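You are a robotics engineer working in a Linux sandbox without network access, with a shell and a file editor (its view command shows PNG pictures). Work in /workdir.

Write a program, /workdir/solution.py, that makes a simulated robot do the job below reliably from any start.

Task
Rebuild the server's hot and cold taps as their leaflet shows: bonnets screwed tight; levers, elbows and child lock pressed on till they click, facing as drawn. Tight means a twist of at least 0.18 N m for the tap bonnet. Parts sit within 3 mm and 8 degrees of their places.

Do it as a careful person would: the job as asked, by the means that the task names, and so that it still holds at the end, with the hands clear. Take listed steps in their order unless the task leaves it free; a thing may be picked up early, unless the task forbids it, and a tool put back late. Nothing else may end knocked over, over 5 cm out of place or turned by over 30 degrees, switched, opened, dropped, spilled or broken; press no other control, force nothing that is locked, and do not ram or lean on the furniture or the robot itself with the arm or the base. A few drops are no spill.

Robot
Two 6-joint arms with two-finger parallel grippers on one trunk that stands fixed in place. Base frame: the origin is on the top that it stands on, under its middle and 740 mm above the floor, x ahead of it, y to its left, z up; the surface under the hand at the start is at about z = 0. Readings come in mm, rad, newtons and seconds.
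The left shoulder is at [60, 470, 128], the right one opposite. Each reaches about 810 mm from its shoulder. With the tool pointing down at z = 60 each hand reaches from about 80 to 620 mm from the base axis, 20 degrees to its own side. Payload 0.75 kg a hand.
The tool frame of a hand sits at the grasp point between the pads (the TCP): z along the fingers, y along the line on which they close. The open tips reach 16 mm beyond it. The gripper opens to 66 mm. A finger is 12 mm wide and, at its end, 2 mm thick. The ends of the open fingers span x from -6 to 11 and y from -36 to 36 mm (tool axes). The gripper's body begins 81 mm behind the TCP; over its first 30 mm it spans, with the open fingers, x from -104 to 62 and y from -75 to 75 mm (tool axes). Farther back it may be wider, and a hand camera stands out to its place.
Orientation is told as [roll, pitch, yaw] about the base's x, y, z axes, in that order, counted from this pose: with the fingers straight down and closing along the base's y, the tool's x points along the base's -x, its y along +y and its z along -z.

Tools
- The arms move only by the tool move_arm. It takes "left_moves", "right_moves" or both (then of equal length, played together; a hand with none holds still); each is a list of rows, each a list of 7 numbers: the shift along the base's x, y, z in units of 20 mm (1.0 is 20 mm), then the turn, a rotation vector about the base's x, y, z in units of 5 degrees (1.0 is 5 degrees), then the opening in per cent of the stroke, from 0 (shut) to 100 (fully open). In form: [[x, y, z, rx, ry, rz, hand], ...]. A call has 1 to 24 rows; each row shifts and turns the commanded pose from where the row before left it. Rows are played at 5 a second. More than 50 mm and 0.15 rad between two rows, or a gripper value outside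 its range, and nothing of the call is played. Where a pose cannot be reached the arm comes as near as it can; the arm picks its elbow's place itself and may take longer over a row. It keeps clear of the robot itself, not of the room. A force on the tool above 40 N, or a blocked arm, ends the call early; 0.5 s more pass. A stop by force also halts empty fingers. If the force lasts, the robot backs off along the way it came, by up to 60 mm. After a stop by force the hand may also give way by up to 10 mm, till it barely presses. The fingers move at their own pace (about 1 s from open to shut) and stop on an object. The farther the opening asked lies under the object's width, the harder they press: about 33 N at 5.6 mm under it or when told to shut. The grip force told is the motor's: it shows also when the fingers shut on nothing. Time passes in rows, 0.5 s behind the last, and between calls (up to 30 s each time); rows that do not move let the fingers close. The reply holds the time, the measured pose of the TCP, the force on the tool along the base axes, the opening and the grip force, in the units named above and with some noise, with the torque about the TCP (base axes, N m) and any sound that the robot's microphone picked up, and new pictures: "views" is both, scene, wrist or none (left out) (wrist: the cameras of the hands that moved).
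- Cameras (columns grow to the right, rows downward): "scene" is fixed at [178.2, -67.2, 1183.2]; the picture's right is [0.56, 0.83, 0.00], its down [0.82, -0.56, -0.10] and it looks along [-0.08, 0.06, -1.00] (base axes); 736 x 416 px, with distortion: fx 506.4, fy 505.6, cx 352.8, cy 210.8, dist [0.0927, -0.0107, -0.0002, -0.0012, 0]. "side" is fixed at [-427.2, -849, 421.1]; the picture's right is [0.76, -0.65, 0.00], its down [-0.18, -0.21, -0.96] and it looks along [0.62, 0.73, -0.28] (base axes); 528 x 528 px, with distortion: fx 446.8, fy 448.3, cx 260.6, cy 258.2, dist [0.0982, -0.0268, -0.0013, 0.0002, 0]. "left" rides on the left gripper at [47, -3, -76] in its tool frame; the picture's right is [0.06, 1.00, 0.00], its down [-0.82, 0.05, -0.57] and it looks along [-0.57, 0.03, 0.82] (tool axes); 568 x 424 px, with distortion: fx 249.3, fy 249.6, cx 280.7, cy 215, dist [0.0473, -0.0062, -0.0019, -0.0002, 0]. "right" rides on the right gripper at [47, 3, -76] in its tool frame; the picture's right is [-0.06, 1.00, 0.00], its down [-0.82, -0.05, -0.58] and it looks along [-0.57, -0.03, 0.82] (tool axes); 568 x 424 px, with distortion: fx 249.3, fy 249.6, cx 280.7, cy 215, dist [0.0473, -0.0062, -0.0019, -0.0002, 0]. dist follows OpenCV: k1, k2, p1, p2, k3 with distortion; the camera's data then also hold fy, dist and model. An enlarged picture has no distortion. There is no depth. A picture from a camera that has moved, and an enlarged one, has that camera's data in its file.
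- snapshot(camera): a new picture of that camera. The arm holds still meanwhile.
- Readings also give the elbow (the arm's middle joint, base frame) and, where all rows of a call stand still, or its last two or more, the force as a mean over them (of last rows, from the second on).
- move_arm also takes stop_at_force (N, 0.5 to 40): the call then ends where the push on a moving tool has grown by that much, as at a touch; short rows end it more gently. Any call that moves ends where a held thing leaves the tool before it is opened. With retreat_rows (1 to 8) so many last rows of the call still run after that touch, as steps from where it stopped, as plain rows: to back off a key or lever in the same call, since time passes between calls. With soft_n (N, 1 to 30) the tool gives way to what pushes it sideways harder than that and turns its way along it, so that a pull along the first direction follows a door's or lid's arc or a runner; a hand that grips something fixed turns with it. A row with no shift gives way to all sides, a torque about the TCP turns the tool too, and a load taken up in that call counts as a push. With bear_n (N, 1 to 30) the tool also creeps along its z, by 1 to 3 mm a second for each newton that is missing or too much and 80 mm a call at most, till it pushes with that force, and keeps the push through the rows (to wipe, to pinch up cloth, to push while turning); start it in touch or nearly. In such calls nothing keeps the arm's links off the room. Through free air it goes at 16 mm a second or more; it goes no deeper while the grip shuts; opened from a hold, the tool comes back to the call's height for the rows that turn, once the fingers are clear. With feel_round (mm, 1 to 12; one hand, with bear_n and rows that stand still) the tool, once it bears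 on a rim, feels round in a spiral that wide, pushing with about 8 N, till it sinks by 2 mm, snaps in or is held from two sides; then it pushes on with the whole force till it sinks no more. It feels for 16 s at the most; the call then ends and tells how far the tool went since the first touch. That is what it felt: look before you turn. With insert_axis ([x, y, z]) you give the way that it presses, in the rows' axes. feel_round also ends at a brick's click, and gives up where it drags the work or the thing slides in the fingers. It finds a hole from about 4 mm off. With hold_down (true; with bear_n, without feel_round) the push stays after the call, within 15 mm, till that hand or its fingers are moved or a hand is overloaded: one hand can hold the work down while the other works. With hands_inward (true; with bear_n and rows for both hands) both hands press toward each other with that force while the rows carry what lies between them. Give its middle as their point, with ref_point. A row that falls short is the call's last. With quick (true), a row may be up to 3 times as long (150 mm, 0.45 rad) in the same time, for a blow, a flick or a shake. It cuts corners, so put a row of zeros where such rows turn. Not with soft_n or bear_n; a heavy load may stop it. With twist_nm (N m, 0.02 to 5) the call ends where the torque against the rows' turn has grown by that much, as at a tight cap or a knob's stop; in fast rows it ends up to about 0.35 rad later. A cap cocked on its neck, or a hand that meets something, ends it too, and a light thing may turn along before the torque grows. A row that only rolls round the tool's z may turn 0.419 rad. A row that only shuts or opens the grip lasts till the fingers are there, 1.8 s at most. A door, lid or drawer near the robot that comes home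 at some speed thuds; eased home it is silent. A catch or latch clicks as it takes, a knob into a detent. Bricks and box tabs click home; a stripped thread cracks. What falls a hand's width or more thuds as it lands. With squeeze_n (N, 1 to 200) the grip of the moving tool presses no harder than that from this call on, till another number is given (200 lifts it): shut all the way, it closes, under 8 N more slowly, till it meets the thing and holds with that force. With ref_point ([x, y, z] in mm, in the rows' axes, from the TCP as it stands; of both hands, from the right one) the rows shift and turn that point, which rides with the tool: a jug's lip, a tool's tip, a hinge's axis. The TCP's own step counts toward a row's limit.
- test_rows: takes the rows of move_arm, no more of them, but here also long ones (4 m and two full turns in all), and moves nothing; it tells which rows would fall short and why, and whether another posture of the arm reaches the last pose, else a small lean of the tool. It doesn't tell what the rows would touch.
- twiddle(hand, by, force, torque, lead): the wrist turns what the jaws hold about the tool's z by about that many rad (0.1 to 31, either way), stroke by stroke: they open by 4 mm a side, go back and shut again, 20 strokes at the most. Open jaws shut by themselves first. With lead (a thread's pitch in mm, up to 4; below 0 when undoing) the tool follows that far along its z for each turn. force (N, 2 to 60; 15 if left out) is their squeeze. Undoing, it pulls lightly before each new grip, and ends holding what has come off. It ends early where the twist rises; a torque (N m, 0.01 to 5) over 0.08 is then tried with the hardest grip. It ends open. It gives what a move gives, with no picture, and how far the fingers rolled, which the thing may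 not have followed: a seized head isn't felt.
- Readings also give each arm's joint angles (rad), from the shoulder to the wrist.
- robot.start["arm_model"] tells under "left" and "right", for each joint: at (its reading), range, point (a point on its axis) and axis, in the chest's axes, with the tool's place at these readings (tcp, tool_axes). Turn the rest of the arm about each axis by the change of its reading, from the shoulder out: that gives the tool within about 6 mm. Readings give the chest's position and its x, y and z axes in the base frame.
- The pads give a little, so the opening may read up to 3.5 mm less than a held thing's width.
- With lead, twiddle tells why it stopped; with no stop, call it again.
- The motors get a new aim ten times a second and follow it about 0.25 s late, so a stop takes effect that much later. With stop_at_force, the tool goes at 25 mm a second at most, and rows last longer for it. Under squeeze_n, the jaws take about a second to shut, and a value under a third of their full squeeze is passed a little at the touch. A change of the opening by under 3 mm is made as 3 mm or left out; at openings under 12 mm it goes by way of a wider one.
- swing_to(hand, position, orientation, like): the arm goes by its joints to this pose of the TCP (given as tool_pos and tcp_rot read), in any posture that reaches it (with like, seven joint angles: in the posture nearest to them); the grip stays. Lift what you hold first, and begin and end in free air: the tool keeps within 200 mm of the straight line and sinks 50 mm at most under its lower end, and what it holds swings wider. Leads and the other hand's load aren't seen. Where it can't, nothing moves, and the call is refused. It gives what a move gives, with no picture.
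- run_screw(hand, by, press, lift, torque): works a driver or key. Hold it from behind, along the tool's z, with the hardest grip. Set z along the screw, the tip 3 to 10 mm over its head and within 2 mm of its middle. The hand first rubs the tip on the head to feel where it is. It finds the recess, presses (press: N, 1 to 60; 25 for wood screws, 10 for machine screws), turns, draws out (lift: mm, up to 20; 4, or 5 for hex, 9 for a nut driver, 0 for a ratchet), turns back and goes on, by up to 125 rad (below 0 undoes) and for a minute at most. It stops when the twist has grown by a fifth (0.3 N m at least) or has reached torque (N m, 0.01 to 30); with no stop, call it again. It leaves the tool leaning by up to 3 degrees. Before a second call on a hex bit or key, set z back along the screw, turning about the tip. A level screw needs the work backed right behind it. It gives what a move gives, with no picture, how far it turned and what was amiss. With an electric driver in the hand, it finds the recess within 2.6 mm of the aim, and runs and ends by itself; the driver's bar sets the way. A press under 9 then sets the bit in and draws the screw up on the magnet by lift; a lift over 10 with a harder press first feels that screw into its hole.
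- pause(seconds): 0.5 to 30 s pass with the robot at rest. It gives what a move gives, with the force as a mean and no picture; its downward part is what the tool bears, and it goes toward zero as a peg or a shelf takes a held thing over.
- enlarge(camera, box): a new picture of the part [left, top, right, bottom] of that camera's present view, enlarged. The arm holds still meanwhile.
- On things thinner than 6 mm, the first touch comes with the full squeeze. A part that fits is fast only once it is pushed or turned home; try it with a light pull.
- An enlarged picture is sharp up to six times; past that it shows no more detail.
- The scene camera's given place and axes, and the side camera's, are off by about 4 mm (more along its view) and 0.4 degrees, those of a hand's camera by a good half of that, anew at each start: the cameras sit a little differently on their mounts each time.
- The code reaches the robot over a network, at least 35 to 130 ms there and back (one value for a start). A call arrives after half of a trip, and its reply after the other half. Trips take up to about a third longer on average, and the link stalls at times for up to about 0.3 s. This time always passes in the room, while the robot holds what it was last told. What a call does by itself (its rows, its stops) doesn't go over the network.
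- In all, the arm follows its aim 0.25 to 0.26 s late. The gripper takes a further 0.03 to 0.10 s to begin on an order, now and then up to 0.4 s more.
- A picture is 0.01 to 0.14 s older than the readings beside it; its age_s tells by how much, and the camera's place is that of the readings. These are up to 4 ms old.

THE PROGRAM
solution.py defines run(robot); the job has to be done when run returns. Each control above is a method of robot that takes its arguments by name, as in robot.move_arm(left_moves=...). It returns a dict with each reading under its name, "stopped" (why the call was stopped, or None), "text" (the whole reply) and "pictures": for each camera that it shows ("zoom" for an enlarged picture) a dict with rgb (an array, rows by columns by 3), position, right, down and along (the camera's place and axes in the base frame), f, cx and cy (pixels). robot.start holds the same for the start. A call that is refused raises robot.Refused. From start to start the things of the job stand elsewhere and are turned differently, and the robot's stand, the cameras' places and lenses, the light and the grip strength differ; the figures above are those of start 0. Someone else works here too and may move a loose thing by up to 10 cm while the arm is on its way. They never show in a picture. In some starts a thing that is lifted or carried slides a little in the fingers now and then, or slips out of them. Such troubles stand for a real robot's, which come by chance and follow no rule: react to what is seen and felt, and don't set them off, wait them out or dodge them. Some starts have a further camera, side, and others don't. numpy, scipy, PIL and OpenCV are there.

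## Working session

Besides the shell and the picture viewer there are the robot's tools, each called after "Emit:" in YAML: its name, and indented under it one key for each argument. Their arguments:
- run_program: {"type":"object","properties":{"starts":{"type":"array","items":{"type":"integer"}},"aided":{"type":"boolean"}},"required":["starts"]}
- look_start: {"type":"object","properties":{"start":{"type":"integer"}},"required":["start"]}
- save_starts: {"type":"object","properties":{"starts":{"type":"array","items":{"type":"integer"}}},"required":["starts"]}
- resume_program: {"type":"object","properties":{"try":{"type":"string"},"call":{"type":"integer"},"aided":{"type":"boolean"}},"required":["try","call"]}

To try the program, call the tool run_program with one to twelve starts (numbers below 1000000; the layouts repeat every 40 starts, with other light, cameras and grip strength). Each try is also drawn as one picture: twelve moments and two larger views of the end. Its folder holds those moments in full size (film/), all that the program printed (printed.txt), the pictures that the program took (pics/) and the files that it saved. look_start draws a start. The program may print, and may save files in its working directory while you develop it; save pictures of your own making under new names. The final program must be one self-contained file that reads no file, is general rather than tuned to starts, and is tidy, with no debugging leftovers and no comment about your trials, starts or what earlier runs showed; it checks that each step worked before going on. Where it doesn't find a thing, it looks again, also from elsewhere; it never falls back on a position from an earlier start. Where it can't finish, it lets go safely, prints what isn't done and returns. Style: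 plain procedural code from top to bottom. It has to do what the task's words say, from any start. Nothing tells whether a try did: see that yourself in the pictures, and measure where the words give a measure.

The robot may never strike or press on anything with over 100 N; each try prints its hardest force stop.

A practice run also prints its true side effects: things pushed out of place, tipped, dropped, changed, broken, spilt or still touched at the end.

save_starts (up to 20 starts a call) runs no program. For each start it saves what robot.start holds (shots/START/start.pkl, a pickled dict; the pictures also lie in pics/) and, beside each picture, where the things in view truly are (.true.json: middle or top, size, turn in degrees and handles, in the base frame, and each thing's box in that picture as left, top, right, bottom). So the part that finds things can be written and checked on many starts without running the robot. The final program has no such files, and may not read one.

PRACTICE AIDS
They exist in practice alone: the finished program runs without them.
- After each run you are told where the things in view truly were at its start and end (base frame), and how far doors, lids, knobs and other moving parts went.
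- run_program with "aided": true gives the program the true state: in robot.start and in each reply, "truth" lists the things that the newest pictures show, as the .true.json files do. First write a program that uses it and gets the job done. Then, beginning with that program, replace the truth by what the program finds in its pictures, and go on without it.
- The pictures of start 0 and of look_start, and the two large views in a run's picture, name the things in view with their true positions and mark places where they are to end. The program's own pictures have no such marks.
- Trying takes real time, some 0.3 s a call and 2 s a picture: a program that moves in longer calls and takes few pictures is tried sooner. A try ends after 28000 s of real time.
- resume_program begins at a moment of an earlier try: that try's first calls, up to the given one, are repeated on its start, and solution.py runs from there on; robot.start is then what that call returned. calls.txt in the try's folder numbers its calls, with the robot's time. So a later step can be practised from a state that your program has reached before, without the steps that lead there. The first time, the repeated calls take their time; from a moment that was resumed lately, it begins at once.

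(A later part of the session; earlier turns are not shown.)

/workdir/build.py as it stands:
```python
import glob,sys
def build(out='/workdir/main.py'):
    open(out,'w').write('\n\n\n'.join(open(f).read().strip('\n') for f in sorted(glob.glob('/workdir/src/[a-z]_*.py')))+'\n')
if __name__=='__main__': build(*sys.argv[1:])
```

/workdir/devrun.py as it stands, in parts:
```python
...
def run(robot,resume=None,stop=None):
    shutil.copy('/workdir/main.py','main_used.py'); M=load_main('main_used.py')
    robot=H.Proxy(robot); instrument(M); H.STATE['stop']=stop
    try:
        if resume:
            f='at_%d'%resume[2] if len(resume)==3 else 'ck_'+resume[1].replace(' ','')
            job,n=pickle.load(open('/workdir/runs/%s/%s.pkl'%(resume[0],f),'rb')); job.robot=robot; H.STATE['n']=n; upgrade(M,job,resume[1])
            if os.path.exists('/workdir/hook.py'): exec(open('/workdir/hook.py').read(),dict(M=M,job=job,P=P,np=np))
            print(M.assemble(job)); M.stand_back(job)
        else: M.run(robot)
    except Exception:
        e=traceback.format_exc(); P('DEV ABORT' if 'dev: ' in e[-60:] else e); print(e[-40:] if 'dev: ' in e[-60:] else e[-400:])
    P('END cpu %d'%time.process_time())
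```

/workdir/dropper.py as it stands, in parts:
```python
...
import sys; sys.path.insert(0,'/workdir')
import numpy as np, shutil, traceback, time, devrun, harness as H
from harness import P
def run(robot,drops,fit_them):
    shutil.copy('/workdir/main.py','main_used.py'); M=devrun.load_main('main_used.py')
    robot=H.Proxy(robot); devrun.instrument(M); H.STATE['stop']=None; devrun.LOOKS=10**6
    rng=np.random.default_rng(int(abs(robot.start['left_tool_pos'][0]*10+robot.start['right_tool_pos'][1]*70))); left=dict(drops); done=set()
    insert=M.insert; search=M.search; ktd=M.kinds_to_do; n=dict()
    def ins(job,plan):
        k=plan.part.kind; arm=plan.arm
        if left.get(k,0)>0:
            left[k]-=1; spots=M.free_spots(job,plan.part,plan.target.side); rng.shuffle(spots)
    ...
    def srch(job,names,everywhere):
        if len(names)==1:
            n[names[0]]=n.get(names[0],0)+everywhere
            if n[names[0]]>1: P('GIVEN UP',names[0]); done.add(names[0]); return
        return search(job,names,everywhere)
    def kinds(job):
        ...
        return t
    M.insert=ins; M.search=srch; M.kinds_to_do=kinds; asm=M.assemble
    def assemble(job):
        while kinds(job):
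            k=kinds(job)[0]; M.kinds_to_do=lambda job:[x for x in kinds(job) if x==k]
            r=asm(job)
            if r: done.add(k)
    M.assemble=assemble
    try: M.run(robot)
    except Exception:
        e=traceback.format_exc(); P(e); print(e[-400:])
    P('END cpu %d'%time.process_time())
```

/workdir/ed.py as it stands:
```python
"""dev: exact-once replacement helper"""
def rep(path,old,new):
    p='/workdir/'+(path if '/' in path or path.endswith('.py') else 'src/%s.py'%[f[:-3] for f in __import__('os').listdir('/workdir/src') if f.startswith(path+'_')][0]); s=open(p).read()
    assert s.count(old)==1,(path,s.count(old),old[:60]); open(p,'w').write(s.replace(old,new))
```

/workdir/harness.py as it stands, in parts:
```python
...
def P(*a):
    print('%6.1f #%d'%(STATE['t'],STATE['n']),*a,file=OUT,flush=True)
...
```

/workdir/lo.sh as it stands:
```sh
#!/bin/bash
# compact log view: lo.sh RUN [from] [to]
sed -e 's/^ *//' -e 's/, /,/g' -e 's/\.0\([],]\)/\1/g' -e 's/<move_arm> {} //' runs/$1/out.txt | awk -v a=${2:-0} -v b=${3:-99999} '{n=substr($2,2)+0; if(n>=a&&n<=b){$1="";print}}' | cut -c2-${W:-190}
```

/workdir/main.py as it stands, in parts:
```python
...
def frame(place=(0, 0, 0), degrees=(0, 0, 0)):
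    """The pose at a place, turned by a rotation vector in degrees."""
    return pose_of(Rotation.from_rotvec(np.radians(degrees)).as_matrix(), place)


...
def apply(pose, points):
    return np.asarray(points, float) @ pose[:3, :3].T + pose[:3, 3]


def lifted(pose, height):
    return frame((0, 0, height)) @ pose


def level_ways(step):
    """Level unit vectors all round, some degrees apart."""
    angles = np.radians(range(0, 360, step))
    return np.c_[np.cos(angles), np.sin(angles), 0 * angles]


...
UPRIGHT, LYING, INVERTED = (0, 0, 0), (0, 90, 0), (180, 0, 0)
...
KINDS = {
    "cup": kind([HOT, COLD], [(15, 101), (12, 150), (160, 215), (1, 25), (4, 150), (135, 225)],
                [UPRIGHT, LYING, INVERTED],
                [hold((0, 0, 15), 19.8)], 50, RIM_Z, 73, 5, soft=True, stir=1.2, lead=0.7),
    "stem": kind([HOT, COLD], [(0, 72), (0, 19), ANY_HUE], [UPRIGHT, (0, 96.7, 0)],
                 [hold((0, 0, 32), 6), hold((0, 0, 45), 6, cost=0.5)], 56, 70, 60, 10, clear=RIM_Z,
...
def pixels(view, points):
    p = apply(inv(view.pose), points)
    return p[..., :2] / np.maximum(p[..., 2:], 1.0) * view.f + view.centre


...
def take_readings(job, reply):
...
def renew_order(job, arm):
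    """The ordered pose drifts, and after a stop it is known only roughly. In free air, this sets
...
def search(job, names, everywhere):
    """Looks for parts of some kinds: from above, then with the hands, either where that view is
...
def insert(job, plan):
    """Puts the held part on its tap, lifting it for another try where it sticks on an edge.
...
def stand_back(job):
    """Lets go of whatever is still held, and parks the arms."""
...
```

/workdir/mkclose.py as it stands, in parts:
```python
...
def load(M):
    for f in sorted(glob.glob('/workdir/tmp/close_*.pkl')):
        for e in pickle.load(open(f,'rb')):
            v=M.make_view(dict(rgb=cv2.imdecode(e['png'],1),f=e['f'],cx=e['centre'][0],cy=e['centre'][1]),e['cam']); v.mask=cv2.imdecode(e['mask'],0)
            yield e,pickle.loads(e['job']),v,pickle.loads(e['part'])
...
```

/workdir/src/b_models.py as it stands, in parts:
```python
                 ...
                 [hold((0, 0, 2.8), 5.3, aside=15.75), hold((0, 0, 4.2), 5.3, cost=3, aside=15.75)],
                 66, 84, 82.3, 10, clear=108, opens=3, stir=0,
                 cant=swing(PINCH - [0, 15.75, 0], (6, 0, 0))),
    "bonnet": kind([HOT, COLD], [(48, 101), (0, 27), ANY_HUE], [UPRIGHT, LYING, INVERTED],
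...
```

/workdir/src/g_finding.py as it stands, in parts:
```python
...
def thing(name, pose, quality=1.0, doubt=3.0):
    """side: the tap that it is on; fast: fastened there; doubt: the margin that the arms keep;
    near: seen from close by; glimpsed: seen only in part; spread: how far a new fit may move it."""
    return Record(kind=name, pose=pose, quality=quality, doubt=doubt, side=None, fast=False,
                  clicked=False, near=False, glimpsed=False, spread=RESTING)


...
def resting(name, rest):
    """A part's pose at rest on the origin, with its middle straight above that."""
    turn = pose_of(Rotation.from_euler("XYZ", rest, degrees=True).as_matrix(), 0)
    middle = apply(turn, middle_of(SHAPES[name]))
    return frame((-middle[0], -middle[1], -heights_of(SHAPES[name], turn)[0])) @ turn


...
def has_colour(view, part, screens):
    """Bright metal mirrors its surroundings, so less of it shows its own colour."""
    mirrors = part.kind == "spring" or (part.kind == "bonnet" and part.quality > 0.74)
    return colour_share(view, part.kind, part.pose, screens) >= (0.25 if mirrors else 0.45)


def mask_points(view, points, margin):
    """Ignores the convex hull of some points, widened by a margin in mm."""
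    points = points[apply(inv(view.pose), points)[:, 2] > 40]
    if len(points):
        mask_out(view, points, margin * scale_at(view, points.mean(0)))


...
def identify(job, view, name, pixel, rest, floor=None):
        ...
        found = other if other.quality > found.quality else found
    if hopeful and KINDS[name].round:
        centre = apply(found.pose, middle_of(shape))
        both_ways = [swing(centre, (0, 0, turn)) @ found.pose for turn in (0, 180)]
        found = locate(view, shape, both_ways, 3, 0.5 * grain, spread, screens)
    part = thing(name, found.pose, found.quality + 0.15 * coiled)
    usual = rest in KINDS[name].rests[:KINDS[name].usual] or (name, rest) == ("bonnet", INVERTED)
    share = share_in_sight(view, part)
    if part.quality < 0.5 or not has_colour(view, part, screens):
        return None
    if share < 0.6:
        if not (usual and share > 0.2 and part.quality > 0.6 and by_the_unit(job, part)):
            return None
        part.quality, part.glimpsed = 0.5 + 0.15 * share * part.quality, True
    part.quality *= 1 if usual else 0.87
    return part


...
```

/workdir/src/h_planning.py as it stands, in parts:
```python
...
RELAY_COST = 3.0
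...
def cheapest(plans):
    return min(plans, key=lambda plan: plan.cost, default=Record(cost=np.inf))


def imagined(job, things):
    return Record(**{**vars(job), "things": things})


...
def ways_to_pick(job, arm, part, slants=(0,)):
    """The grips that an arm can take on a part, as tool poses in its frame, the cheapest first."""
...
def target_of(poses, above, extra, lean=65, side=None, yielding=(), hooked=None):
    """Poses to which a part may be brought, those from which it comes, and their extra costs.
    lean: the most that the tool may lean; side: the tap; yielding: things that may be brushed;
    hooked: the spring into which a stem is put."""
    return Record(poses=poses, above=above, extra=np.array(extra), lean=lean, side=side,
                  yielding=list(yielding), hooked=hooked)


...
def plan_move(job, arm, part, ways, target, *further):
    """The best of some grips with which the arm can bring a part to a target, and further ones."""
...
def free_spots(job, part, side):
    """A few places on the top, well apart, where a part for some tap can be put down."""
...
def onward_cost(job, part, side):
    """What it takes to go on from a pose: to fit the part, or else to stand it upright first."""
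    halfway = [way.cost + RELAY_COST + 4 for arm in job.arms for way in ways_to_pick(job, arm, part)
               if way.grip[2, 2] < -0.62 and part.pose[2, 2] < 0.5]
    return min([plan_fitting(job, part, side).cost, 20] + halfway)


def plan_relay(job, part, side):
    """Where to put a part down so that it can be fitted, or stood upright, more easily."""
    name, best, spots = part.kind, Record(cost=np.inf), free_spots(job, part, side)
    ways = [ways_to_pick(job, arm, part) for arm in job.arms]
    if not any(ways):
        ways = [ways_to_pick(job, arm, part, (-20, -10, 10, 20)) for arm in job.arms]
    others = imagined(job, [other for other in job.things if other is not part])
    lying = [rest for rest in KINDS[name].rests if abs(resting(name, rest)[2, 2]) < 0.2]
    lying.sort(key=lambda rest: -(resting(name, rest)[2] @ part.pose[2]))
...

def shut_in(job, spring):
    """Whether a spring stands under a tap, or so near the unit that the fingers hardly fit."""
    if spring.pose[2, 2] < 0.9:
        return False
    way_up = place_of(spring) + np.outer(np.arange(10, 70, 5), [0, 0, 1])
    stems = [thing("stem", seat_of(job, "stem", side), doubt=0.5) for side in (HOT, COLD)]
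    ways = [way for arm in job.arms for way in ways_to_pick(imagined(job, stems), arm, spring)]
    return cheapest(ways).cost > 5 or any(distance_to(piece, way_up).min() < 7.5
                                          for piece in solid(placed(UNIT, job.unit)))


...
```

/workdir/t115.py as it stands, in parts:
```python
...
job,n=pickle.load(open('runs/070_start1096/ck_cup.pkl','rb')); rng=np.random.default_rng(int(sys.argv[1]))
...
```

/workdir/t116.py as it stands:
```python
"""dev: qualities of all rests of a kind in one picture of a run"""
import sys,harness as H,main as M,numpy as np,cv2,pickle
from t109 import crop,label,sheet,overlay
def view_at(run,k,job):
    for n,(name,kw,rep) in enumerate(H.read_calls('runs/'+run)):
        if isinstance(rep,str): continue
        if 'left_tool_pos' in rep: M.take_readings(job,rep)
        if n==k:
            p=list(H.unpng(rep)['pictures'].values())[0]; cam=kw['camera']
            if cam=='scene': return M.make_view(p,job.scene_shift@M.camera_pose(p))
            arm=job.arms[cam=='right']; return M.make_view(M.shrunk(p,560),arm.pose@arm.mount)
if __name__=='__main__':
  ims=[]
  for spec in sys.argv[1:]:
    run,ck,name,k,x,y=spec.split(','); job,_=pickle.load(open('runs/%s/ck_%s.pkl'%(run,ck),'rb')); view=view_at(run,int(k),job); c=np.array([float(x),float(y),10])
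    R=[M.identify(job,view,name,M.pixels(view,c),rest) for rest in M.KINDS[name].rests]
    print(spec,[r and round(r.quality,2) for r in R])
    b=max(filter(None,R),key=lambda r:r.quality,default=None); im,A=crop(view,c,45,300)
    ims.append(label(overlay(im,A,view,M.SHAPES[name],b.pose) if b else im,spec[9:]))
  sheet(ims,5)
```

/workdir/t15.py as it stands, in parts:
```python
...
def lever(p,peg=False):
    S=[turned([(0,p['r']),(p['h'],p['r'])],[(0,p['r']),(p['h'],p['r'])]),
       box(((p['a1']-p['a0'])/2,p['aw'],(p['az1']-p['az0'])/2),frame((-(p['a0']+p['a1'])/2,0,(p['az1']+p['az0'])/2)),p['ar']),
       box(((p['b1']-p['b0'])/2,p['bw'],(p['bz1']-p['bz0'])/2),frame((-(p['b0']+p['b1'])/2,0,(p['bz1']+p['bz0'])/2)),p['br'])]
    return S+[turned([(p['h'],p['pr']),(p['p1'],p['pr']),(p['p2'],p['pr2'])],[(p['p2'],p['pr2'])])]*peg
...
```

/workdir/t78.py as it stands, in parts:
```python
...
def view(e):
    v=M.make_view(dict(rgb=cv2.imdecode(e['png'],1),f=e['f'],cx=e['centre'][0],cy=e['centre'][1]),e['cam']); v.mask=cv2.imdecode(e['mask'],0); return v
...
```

```bash
cd /workdir && cat > tmp/e.py <<'E'
from ed import rep
s=open('src/h_planning.py').read()
a=s.index('def plan_relay'); b=s.index('def shut_in')
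new='''def relay_choices(job, part, side):
    """Ways to put a part down, the best first: a rest, places, and the cost under which a plan
    found before will do."""
    spec, spots = KINDS[part.kind], free_spots(job, part, side)
    lying = [rest for rest in spec.rests if abs(resting(part.kind, rest)[2, 2]) < 0.2]
    lying.sort(key=lambda rest: -(resting(part.kind, rest)[2] @ part.pose[2]))
    choices = [(UPRIGHT, spots, 16)] + [(rest, [spot], 22 if i else 16)
                                        for i, spot in enumerate(spots) for rest in lying]
    if spec.topples and part.pose[2, 2] < (0.5 if spec.round else -0.5):
        choices = [(rest, spots, 30) for rest in spec.topples]
    choices += [(rest, spots, 30) for rest in spec.rests if rest[0] == 180]
    return choices if spots else []


def relay_target(job, part, side, rest, spots):
    """A part's poses at rest on some spots. A round one can be laid down on any side."""
    name, spec, poses, extra = part.kind, KINDS[part.kind], [], []
    others = imagined(job, [other for other in job.things if other is not part])
    laid_down = spec.round and rest[1] and abs(part.pose[2, 2]) > 0.5
    spins = [frame(degrees=(0, 0, spin)) for spin in range(0, 360, 15 if laid_down else 360)]
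    for spot, turn in product(spots, range(0, 360, 30)):
        pose = frame(spot, (0, 0, turn)) @ resting(name, rest)
        if rest in spec.topples or rest[0] == 180:
            onward = 10
        elif turn == 0 or not (rest == UPRIGHT and spec.round):
            onward = onward_cost(others, thing(name, pose), side)
        poses += [pose @ spin for spin in spins]
        extra += [RELAY_COST + onward] * len(spins)
    return target_of(np.array(poses), lifted(np.array(poses), 40), extra)


def plan_relay(job, part, side):
    """Where to put a part down so that it can be fitted, or stood upright, more easily."""
    best, ways = cheapest([]), [ways_to_pick(job, arm, part) for arm in job.arms]
    if not any(ways):
        ways = [ways_to_pick(job, arm, part, (-20, -10, 10, 20)) for arm in job.arms]
    for rest, spots, good_enough in relay_choices(job, part, side) if any(ways) else ():
        if best.cost >= good_enough:
            target = relay_target(job, part, side, rest, spots)
            best = cheapest([best] + [plan_move(job, arm, part, own, target)
                                      for arm, own in zip(job.arms, ways)])
    return best


'''
open('src/h_planning.py','w').write(s[:a]+new+s[b:])
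rep('b',"""                 66, 84, 82.3, 10, clear=108, opens=3, stir=0,
""","""                 66, 84, 82.3, 10, clear=108, opens=3, stir=0, topples=[(0, 50, 0), (0, 130, 0)],
""")
rep('g',"""def mask_points(view, points, margin):""","""def shows_bore(view, lever):
    \"\"\"Whether a lever that seems upright has the dark hole of its underside on top.\"\"\"
    top = apply(lever.pose, np.vstack([np.zeros(3), 8 * level_ways(45)]) + [0, 0, 18.8])
    x, y = np.clip(pixels(view, top), 0, np.array(view.size) - 1).astype(int).T
    return view.lab[y[0], x[0], 0] < 0.55 * np.median(view.lab[y, x, 0])


def mask_points(view, points, margin):""")
rep('g',"""    if part.quality < 0.5 or not has_colour(view, part, screens):
        return None
""","""    if part.quality < 0.5 or not has_colour(view, part, screens):
        return None
    if usual and name == "blue lever" and name in job.dropped and shows_bore(view, part):
        return None
""")
E
./py tmp/e.py && python build.py; sed -i "s/for name,rest in \[.*\]:/for name,rest in eval(sys.argv[2]):/" t115.py; sed -i 's/; view=view_at/; job.dropped={name}; view=view_at/' t116.py
./py t115.py 1 "[('ring',M.LYING),('lock',M.INVERTED),('cup',M.INVERTED),('bonnet',M.INVERTED)]" > tmp/p1.txt & cd /workdir; ./py t116.py "070_start1096,cup,blue lever,"{1144,1156,1159,1161}",56,153" "070_start1096,cup,blue lever,1241,455,360" "070_start1094,cup,blue lever,1144,125,232" "070_start1094,cup,blue lever,1220,149,185"; ./py t115.py 2 "[('blue lever',(180,12,0)),('bonnet',M.LYING),('elbow',(180,3,0))]" ; wait; cat tmp/p1.txt
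```

```text
070_start1096,cup,blue lever,1144,56,153 [None, 0.78, 0.48, 0.49]
070_start1096,cup,blue lever,1156,56,153 [None, 0.64, None, None]
070_start1096,cup,blue lever,1159,56,153 [None, 0.6, None, None]
070_start1096,cup,blue lever,1161,56,153 [None, 0.59, None, 0.58]
070_start1096,cup,blue lever,1241,455,360 [0.74, 0.44, None, None]
070_start1094,cup,blue lever,1144,125,232 [None, 0.73, None, None]
070_start1094,cup,blue lever,1220,149,185 [0.9, None, None, None]
blue lever [ 240. -180.] ['right c21.4 [0.0, 112.0, 0.0] side None 1s ->up0.6', 'right c4.2 [0.0, -8.0, 0.0] side -1 16s']
blue lever [ 60. 180.] ['left c19.4 [0.0, -128.0, 0.0] side None 2s ->up0.4', 'left c4.1 [0.0, -22.0, 0.0] side -1 13s']
blue lever [ 120. -150.] ['right c23.7 [0.0, 112.0, 0.0] side None 0s ->up0.6', 'right c4.2 [0.0, -8.0, 0.0] side -1 15s']
blue lever [  30. -300.] ['right c13.7 [0.0, -180.0, 0.0] side None 0s ->up-1.0', 'right c22.1 [0.0, -128.0, 0.0] side None 1s ->up0.4', 'right c5.1 [0.0, -22.0, 0.0] side -1 18s']
bonnet [420. 300.] ['left c8.5 [0.0, 38.0, 0.0] side None 2s ->up1.0', 'left c0.1 [0.0, 0.0, 0.0] side 1 0s']
bonnet [ 30. 300.] ['left c13.2 [0.0, 98.0, 0.0] side None 4s ->up0.0', 'left c8.4 [0.0, 45.0, 0.0] side None 2s ->up1.0', 'left c0.1 [0.0, 0.0, 0.0] side 1 0s']
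bonnet [  60. -240.] ['right c9.3 [0.0, -45.0, 0.0] side None 2s ->up1.0', 'left c0.1 [0.0, 0.0, 0.0] side 1 0s']
bonnet [150. 180.] ['left c9.2 [0.0, 45.0, 0.0] side None 2s ->up1.0', 'left c0.1 [0.0, 0.0, 0.0] side 1 0s']
elbow [180. 270.] ['left c28.4 [1.0, -150.0, 0.0] side None 41s ->up0.0', 'left c11.3 [1.0, 45.0, 0.0] side None 7s ->up1.0', 'left c0.4 [0.0, 0.0, 0.0] side 1 0s']
elbow [ 120. -240.] ['right c23.1 [1.0, -135.0, 0.0] side None 51s ->up0.0', 'right c11.1 [1.0, 45.0, 0.0] side None 12s ->up1.0', 'left c0.6 [0.0, 0.0, 0.0] side 1 0s']
elbow [  60. -180.] ['right c23.5 [1.0, -135.0, 0.0] side None 54s ->up0.0', 'right c11.9 [1.0, -45.0, 0.0] side None 12s ->up1.0', 'left c1.0 [0.0, -15.0, 0.0] side 1 0s']
elbow [150.  60.] ['left c24.9 [1.0, -142.0, 0.0] side None 49s ->up0.0', 'left c11.1 [1.0, 45.0, 0.0] side None 8s ->up1.0', 'left c0.4 [0.0, 0.0, 0.0] side 1 0s']
ring [120. -30.] ['left c14.1 [0.0, -68.0, 0.0] side None 1s ->up0.6', 'left c12.6 [0.0, -68.0, 0.0] side None 8s ->up0.0', 'left c13.8 [0.0, -68.0, 0.0] side None 0s ->up0.6', 'left c5.7 [1.0, -15.0, 0.0] side 1 9s']
ring [120. 150.] ['left c14.2 [0.0, 75.0, 0.0] side None 1s ->up0.6', 'left c6.5 [1.0, 22.0, 0.0] side 1 9s']
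ring [210. 330.] ['left c14.4 [0.0, 82.0, 0.0] side None 0s ->up0.6', 'left c6.5 [1.0, 22.0, 0.0] side 1 9s']
ring [ 390. -240.] ['right c14.4 [0.0, 75.0, 0.0] side None 0s ->up0.6', 'left c8.3 [1.0, -22.0, 0.0] side 1 11s']
lock [ 92 342] ['left c21.1 [0.0, -135.0, 0.0] side None 3s ->up0.0', 'left c9.7 [0.0, -45.0, 0.0] side None 1s ->up1.0', 'left c0.5 [0.0, 0.0, 0.0] side 1 0s']
lock [ 240. -240.] ['left c19.2 [0.0, 128.0, 0.0] side None 7s ->up0.0', 'right c10.7 [0.0, 45.0, 0.0] side None 1s ->up1.0', 'left c0.6 [0.0, -8.0, 0.0] side 1 0s']
lock [  30. -300.] ['right c19.3 [0.0, -135.0, 0.0] side None 7s ->up0.0', 'right c9.8 [0.0, -45.0, 0.0] side None 2s ->up1.0', 'left c0.4 [0.0, 0.0, 0.0] side 1 0s']
lock [   0. -180.] ['right c19.6 [0.0, -135.0, 0.0] side None 7s ->up0.0', 'right c9.8 [0.0, -45.0, 0.0] side None 3s ->up1.0', 'left c0.4 [0.0, 0.0, 0.0] side 1 0s']
cup [210. 300.] ['left c21.3 [0.0, -135.0, 0.0] side None 4s ->up0.0', 'left c8.9 [0.0, -45.0, 0.0] side None 2s ->up1.0', 'left c0.6 [0.0, 0.0, 0.0] side 1 0s']
cup [  90. -120.] ['right c20.0 [0.0, -135.0, 0.0] side None 8s ->up0.0', 'left c8.6 [0.0, 45.0, 0.0] side None 3s ->up1.0', 'left c0.5 [0.0, 0.0, 0.0] side 1 0s']
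cup [  30. -150.] ['right c20.2 [0.0, -135.0, 0.0] side None 6s ->up0.0', 'left c8.8 [0.0, 45.0, 0.0] side None 2s ->up1.0', 'left c0.5 [0.0, 0.0, 0.0] side 1 0s']
cup [ 120. -120.] ['right c19.9 [0.0, -135.0, 0.0] side None 6s ->up0.0', 'left c8.8 [0.0, 45.0, 0.0] side None 2s ->up1.0', 'left c0.5 [0.0, 0.0, 0.0] side 1 0s']
bonnet [ 330. -270.] ['right c18.0 [0.0, -135.0, 0.0] side None 6s ->up0.0', 'left c8.1 [0.0, 45.0, 0.0] side None 3s ->up1.0', 'left c0.1 [0.0, 0.0, 0.0] side 1 0s']
bonnet [  60. -240.] ['right c17.9 [0.0, -135.0, 0.0] side None 6s ->up0.0', 'left c8.1 [0.0, 45.0, 0.0] side None 2s ->up1.0', 'left c0.1 [0.0, 0.0, 0.0] side 1 0s']
bonnet [  0. 180.] ['left c19.0 [0.0, -135.0, 0.0] side None 4s ->up0.0', 'left c8.4 [0.0, -45.0, 0.0] side None 1s ->up1.0', 'left c0.2 [0.0, 0.0, 0.0] side 1 0s']
bonnet [ 60. 270.] ['left c18.7 [0.0, -135.0, 0.0] side None 3s ->up0.0', 'left c8.4 [0.0, -45.0, 0.0] side None 1s ->up1.0', 'left c0.2 [0.0, 0.0, 0.0] side 1 0s']
```

```bash
cd /workdir && python - <<'E'
s=open('dropper.py').read()
s=s.replace("def run(robot,drops,fit_them):","def run(robot,drops,fit_them,resume=None):")
s=s.replace("    try: M.run(robot)\n","""    try:
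        if resume:
            job,_=pickle.load(open('/workdir/runs/%s/ck_cup.pkl'%resume,'rb')); job.robot=robot; M.take_readings(job,robot.start)
            job.things=[t for t in job.things if t.kind not in drops]; job.dropped=set(drops)
            for arm in job.arms: arm.opening=arm.width; M.renew_order(job,arm)
            M.assemble(job); M.stand_back(job)
        else: M.run(robot)
""").replace("import numpy as np,","import pickle, numpy as np,").replace("n[names[0]]>1","n[names[0]]>2").replace("""        return search(job,names,everywhere)""","""        return search(job,names,everywhere and len(names)>1)""")
s=s.replace("""            r=asm(job)
""","""            r=asm(job); P('RESULT',k,r)
""")
open('dropper.py','w').write(s)
E
sed -n '512,516p' runs/070_start1096/calls.txt | cut -c1-100; sed -n '603,607p' runs/070_start1093/calls.txt | cut -c1-100; tail -5 runs/070_start1095/calls.txt | cut -c1-100; W=120 ./lo.sh 070_start1096 505 515;  W=120 ./lo.sh 070_start1093 598 606
```

```text
512 1239.0 s move_arm
513 1240.2 s swing_to
514 1243.6 s move_arm
515 1243.7 s enlarge
516 1245.2 s swing_to
603 1434.0 s move_arm
604 1435.6 s move_arm
605 1451.5 s swing_to
606 1455.4 s move_arm
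607 1455.5 s enlarge
828 1891.8 s move_arm
829 1891.8 s enlarge
830 1893.6 s swing_to
831 1899.1 s move_arm
832 1900.9 s move_arm
#506 DROPPED red lever at [40,120,0] [([-2,175,12],90)]
#506 PUT BACK red lever
#512 MOVE FAILED
#515 closer red lever[198,-141,15] q1.00 -> [] pic80
#515 STRAYS red lever
#599 DROPPED blue lever at [200,100,0] [([146,77,12],90)]
#599 PUT BACK blue lever
#604 MOVE FAILED
```

```bash
cd /workdir && cat > solution.py <<'E'
import sys; sys.path.insert(0,'/workdir')
import dropper
def run(robot):
    t=robot.start['time']
    run,drops=('070_start1096',{'red lever':0}) if t<1300 else ('070_start1093',{'blue lever':0}) if t<1500 else ('070_start1095',{'lock':0,'ring':0,'bonnet':0})
    dropper.run(robot,drops,False,run)
E
```

```text
(no output)
```

Emit:
resume_program:
  try: "runs/070_start1096"
  call: 512
  aided: true

```text
start 1096: the program ran to its end; ended at 1552 s after 131 calls; force stops 0; side effects: none; picture: runs/071_start1096/film.png
truly, at the start (base frame, mm): valve cup middle [175.0, 338.0, 10.0], turned -80.0 degrees; valve stem middle [287.0, 422.0, 26.0], turned 90.0 degrees; valve spring middle [243.0, 477.0, 8.0], turned -15.0 degrees; sealing ring middle [306.0, 363.0, 21.0], turned -93.0 degrees; valve cup middle [193.0, 238.0, 10.0], turned -145.0 degrees; valve stem middle [137.0, -17.0, 26.0], turned 4.0 degrees; valve spring middle [105.0, -132.0, 8.0], turned 50.0 degrees; sealing ring middle [325.0, -182.0, 21.0], turned -79.0 degrees; tap bonnet middle [22.0, 220.0, 12.0], turned 85.0 degrees; red tap lever middle [191.0, -141.0, 13.0], turned -168.0 degrees; inlet elbow middle [101.0, 316.0, 8.0], turned 97.0 degrees; tap bonnet middle [82.0, 32.0, 12.0], turned 1.0 degrees; blue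 tap lever middle [142.0, 93.0, 10.0], turned 78.0 degrees; inlet elbow middle [30.0, -79.0, 8.0], turned -9.0 degrees; child lock button middle [223.0, -250.0, 7.0], turned 84.0 degrees; tap parts block middle [304.0, 315.0, 10.0], turned -93.0 degrees
truly, at the end (base frame, mm): valve cup middle [175.0, 338.0, 10.0], turned -80.0 degrees; valve stem middle [287.0, 422.0, 26.0], turned 90.0 degrees; valve spring middle [243.0, 477.0, 8.0], turned -15.0 degrees; sealing ring middle [306.0, 363.0, 21.0], turned -93.0 degrees; valve cup middle [193.0, 238.0, 10.0], turned -145.0 degrees; valve stem middle [177.0, -10.0, 6.0], turned -95.0 degrees; valve spring middle [105.0, -132.0, 8.0], turned 50.0 degrees; sealing ring middle [325.0, -182.0, 21.0], turned -79.0 degrees; tap bonnet middle [23.0, 221.0, 12.0], turned 86.0 degrees; red tap lever middle [175.0, -79.0, 13.0], turned -148.0 degrees; inlet elbow middle [118.0, 180.0, 14.0], turned -178.0 degrees; tap bonnet middle [82.0, 32.0, 12.0], turned 1.0 degrees; blue tap lever middle [142.0, 93.0, 10.0], turned 79.0 degrees; inlet elbow middle [134.0, -8.0, 8.0], turned 6.0 degrees; child lock button middle [223.0, -250.0, 7.0], turned 84.0 degrees; tap parts block middle [304.0, 315.0, 10.0], turned -93.0 degrees
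```

Emit:
resume_program:
  try: "runs/070_start1095"
  call: 832
  aided: true

```text
start 1095: the program ran to its end; ended at 2243 s after 148 calls; force stops 0; side effects: none; picture: runs/072_start1095/film.png
truly, at the start (base frame, mm): valve cup middle [368.0, -69.0, 10.0], turned 155.0 degrees; valve stem middle [204.0, 156.0, 26.0], turned -168.0 degrees; valve spring middle [242.0, 288.0, 8.0], turned -27.0 degrees; sealing ring middle [316.0, 249.0, 21.0], turned -81.0 degrees; valve cup middle [9.0, -191.0, 10.0], turned -59.0 degrees; valve stem middle [118.0, 156.0, 26.0], turned 16.0 degrees; valve spring middle [398.0, 35.0, 8.0], turned -74.0 degrees; sealing ring middle [235.0, -343.0, 21.0], turned -82.0 degrees; tap bonnet middle [182.0, 305.0, 12.0], turned -120.0 degrees; red tap lever middle [26.0, -306.0, 13.0], turned -29.0 degrees; inlet elbow middle [141.0, 223.0, 8.0], turned -3.0 degrees; tap bonnet middle [118.0, -38.0, 12.0], turned -26.0 degrees; blue tap lever middle [437.0, 258.0, 10.0], turned 142.0 degrees; inlet elbow middle [118.0, -119.0, 8.0], turned 52.0 degrees; child lock button middle [127.0, 61.0, 7.0], turned -69.0 degrees; tap leaflet middle [551.0, -46.0, 133.0], turned -86.0 degrees
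truly, at the end (base frame, mm): valve cup middle [368.0, -69.0, 10.0], turned 155.0 degrees; valve stem middle [204.0, 156.0, 26.0], turned -168.0 degrees; valve spring middle [242.0, 288.0, 8.0], turned -27.0 degrees; sealing ring middle [-35.0, 221.0, 3.0], turned 119.0 degrees; valve cup middle [9.0, -191.0, 10.0], turned -59.0 degrees; valve stem middle [118.0, 156.0, 26.0], turned 16.0 degrees; valve spring middle [398.0, 35.0, 8.0], turned -74.0 degrees; sealing ring middle [89.0, -100.0, 19.0], turned 82.0 degrees; tap bonnet middle [19.0, 102.0, 12.0], turned 163.0 degrees; red tap lever middle [26.0, -306.0, 13.0], turned -29.0 degrees; inlet elbow middle [141.0, 223.0, 8.0], turned -3.0 degrees; tap bonnet middle [-24.0, 336.0, 19.0], turned -83.0 degrees; blue tap lever middle [437.0, 258.0, 10.0], turned 142.0 degrees; inlet elbow middle [118.0, -119.0, 8.0], turned 52.0 degrees; child lock button middle [392.0, 340.0, 7.0], turned -64.0 degrees; tap parts block middle [228.0, -296.0, 10.0], turned -82.0 degrees
```

```bash
cd /workdir; for r in $(ls -d runs/07[12]*); do echo "### $r"; W=170 ./lo.sh ${r#runs/} | cut -c1-170; done
```

```text
### runs/071_start1096
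#2 STEP cup cpu 1
#2 STRAYS red lever
#11 INSPECT red lever 1 False q1.00 col0.00 [0,0,0] tilt0 turn0 us q0.83 [-0.3,-0.1,0.1] pic1 TRUE [-2,175] z[-3,28] yaw21 tilt90
#76 SEARCHED ['red lever'] missing [] ['red lever[-1,171,13] q0.90 up0.0n']
#76 == red lever[-1,171,13] q0.90 up0.0n side None left cost 13.7 6.2 sort [2,-52,0] q [-2.2,-0,2.5,1.2,0.6,1.1]
#80 look True q0.73 col1.00 d [-3.3,-1.6,0.8] pic2
#82 look True q0.84 col0.99 d [-0.8,0.7,2] pic3
#90 grip w21.2 f13.1 miss [0.5,0.4]
#93 held q0.88 w21.2 d [1.1,0.1,0.5] [1,0,0] pic4
#97 held q0.91 w21.2 d [-0.1,-0.1,0.5] [0,0,0] pic5
#107 put down [190,-98,0] TRUE [174,-79] z[0,26] yaw-150 tilt0
#110 closer red lever[180,-80,13] q1.00 -> ['red lever[181,-81,14] q1.06n'] pic6
#110 == red lever[181,-81,14] q1.06n side 1 left cost 0.4 0.2 sort [0,-8,0] q [-1.3,0.8,0.9,0,1.2,-0]
#113 look True q0.92 col1.00 d [0.1,1.5,0.5] pic7
#115 look True q0.88 col0.99 d [-0.5,0.1,0.5] pic8
#120 grip w21.0 f15.6 miss [0.6,0.1]
#123 held q0.86 w21.0 d [-0,0.1,0.1] [0,0,1] pic9
#123 READY red lever
#123 PUT BACK red lever
#128 MOVE FAILED
#128 ASSEMBLED None
#128 RESULT red lever None
#131 END cpu 140
### runs/072_start1095
#2 STEP cup cpu 1
#2 STRAYS ring
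#9 INSPECT ring 1 False q1.00 col0.00 [-0,0,-0] tilt0 turn0 us q0.82 [-0.5,0.9,0.3] pic1 TRUE [89,-100] z[-6,43] yaw82 tilt90
#15 INSPECT ring -1 False q1.00 col0.00 [-0,0,0] tilt0 turn0 us q0.82 [-0.2,0.5,0.3] pic2 TRUE [89,-100] z[-6,43] yaw82 tilt90
#34 closer ring[93,-100,18] q0.57 up-0.0 -> ['ring[-30,223,2] q0.74','ring[93,-98,18] q0.70 up-0.0n'] pic3
#34 SEARCHED ['ring'] missing [] ['ring[-30,223,2] q0.74','ring[93,-98,18] q0.70 up-0.0n']
#40 closer ring[-30,223,2] q0.74 -> ['ring[93,-98,18] q0.70 up-0.0n','ring[-31,220,3] q0.90n'] pic4
#40 == ring[-31,220,3] q0.90n side 1 left cost 3.5 1.1 sort [0,0,0] q [-1.9,-0,2.4,0,0.8,0.2]
#43 look True q0.87 col1.00 d [0.3,0.2,-0] pic5
#45 look True q0.88 col1.00 d [0.2,0,-0.3] pic6
#48 grip w4.4 f10.5 miss [0.5,0]
#51 held q0.87 w4.8 d [-0.4,0.1,-0.1] [1,0,0] pic7
#51 READY ring
#51 PUT BACK ring
#56 MOVE FAILED
#56 ASSEMBLED None
#56 RESULT ring None
#59 closer bonnet[25,97,11] q0.81 -> ['bonnet[206,-237,27] q0.48 up-0.0','bonnet[25,94,12] q1.01n'] pic8
#59 == bonnet[25,94,12] q1.01n side -1 left cost 1.0 0.7 sort [0,-15,0] q [-1.8,0.2,2.1,0.3,0.7,-0.9]
#62 look True q0.81 col0.82 d [-0.1,0.5,-0.2] pic9
#64 look True q0.75 col0.73 d [-0.2,0.2,-0.1] pic10
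#68 grip w35.4 f9.8 miss [0.7,0.1]
#71 held q0.74 w35.4 d [-0.4,0.1,0] [0,0,0] pic11
#71 READY bonnet
#71 PUT BACK bonnet
#76 MOVE FAILED
#76 ASSEMBLED None
#76 RESULT bonnet None
#79 closer lock[94,345,7] q0.65 up-1.0 -> ['lock[92,342,7] q0.88 up-1.0n'] pic12
#79 == lock[92,342,7] q0.88 up-1.0n side None left cost 19.2 2.7 sort [0,-135,0] q [-1.5,0.2,2.4,0.1,1.4,0.1]
#82 look True q0.85 col0.94 d [-0.4,-0.2,0] pic13
#84 look True q0.81 col0.42 d [-0.1,0.2,0.1] pic14
#90 grip w17.3 f9.8 miss [0.6,0.3]
#93 held q0.90 w17.3 d [-0.3,0.1,0.2] [0,0,0] pic15
#97 held q0.86 w17.3 d [-0.3,-0.1,0.6] [0,0,0] pic16
#103 put down [397,334,9] TRUE [391,342] z[-4,21] yaw151 tilt90
#106 closer lock[400,340,9] q1.00 up0.0 -> ['lock[397,342,9] q0.81 up-0.0n'] pic17
#106 == lock[397,342,9] q0.81 up-0.0n side None left cost 9.8 3.8 sort [0,45,0] q [0,0.5,1.8,-0.7,1.4,2.4]
#110 look True q0.87 col1.00 d [0.8,1.1,-0.9] pic18
#112 look True q0.92 col0.56 d [-0.3,0.1,-0.4] pic19
#115 grip w17.3 f10.1 miss [0.6,0.3]
#118 held q0.94 w17.3 d [-0,0.1,0.2] [0,0,0] pic20
#121 held q0.83 w17.3 d [0.1,-0,-0] [0,0,0] pic21
#126 put down [400,340,0] TRUE [394,340] z[0,14] yaw-62 tilt0
#129 closer lock[400,340,7] q1.00 -> ['lock[399,340,7] q1.05n'] pic22
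#129 == lock[399,340,7] q1.05n side 1 left cost 0.4 0.3 sort [0,0,0] q [-0.4,0.2,2,-0,0.9,-0.1]
#132 look True q0.90 col1.00 d [-0.2,-0.1,0.3] pic23
#134 look True q0.89 col1.00 d [-0.1,0.4,0.1] pic24
#138 grip w17.7 f8.9 miss [0.8,0.1]
#141 held q0.84 w17.3 d [-0.2,0.1,0.3] [0,0,0] pic25
#141 READY lock
#141 PUT BACK lock
#146 MOVE FAILED
#146 ASSEMBLED None
#146 RESULT lock None
#148 END cpu 154
```

```bash
cd /workdir && python build.py && awk 'length>100 {print FILENAME": "FNR": "length}' main.py; wc -l main.py; cat sol.sh; ls runs | tail -15; cat solution.py | head -30
```

```text
2553 main.py
#!/bin/bash
printf "import sys; sys.path.insert(0,'/workdir')\nimport devrun\ndef run(robot): devrun.run(robot,$1,$2)\n" > /workdir/solution.py
067_start1085
067_start1086
067_start1087
067_start1088
068_start1078
069_start1089
069_start1090
069_start1091
069_start1092
070_start1093
070_start1094
070_start1095
070_start1096
071_start1096
072_start1095
import sys; sys.path.insert(0,'/workdir')
import dropper
def run(robot):
    t=robot.start['time']
    run,drops=('070_start1096',{'red lever':0}) if t<1300 else ('070_start1093',{'blue lever':0}) if t<1500 else ('070_start1095',{'lock':0,'ring':0,'bonnet':0})
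    dropper.run(robot,drops,False,run)
```

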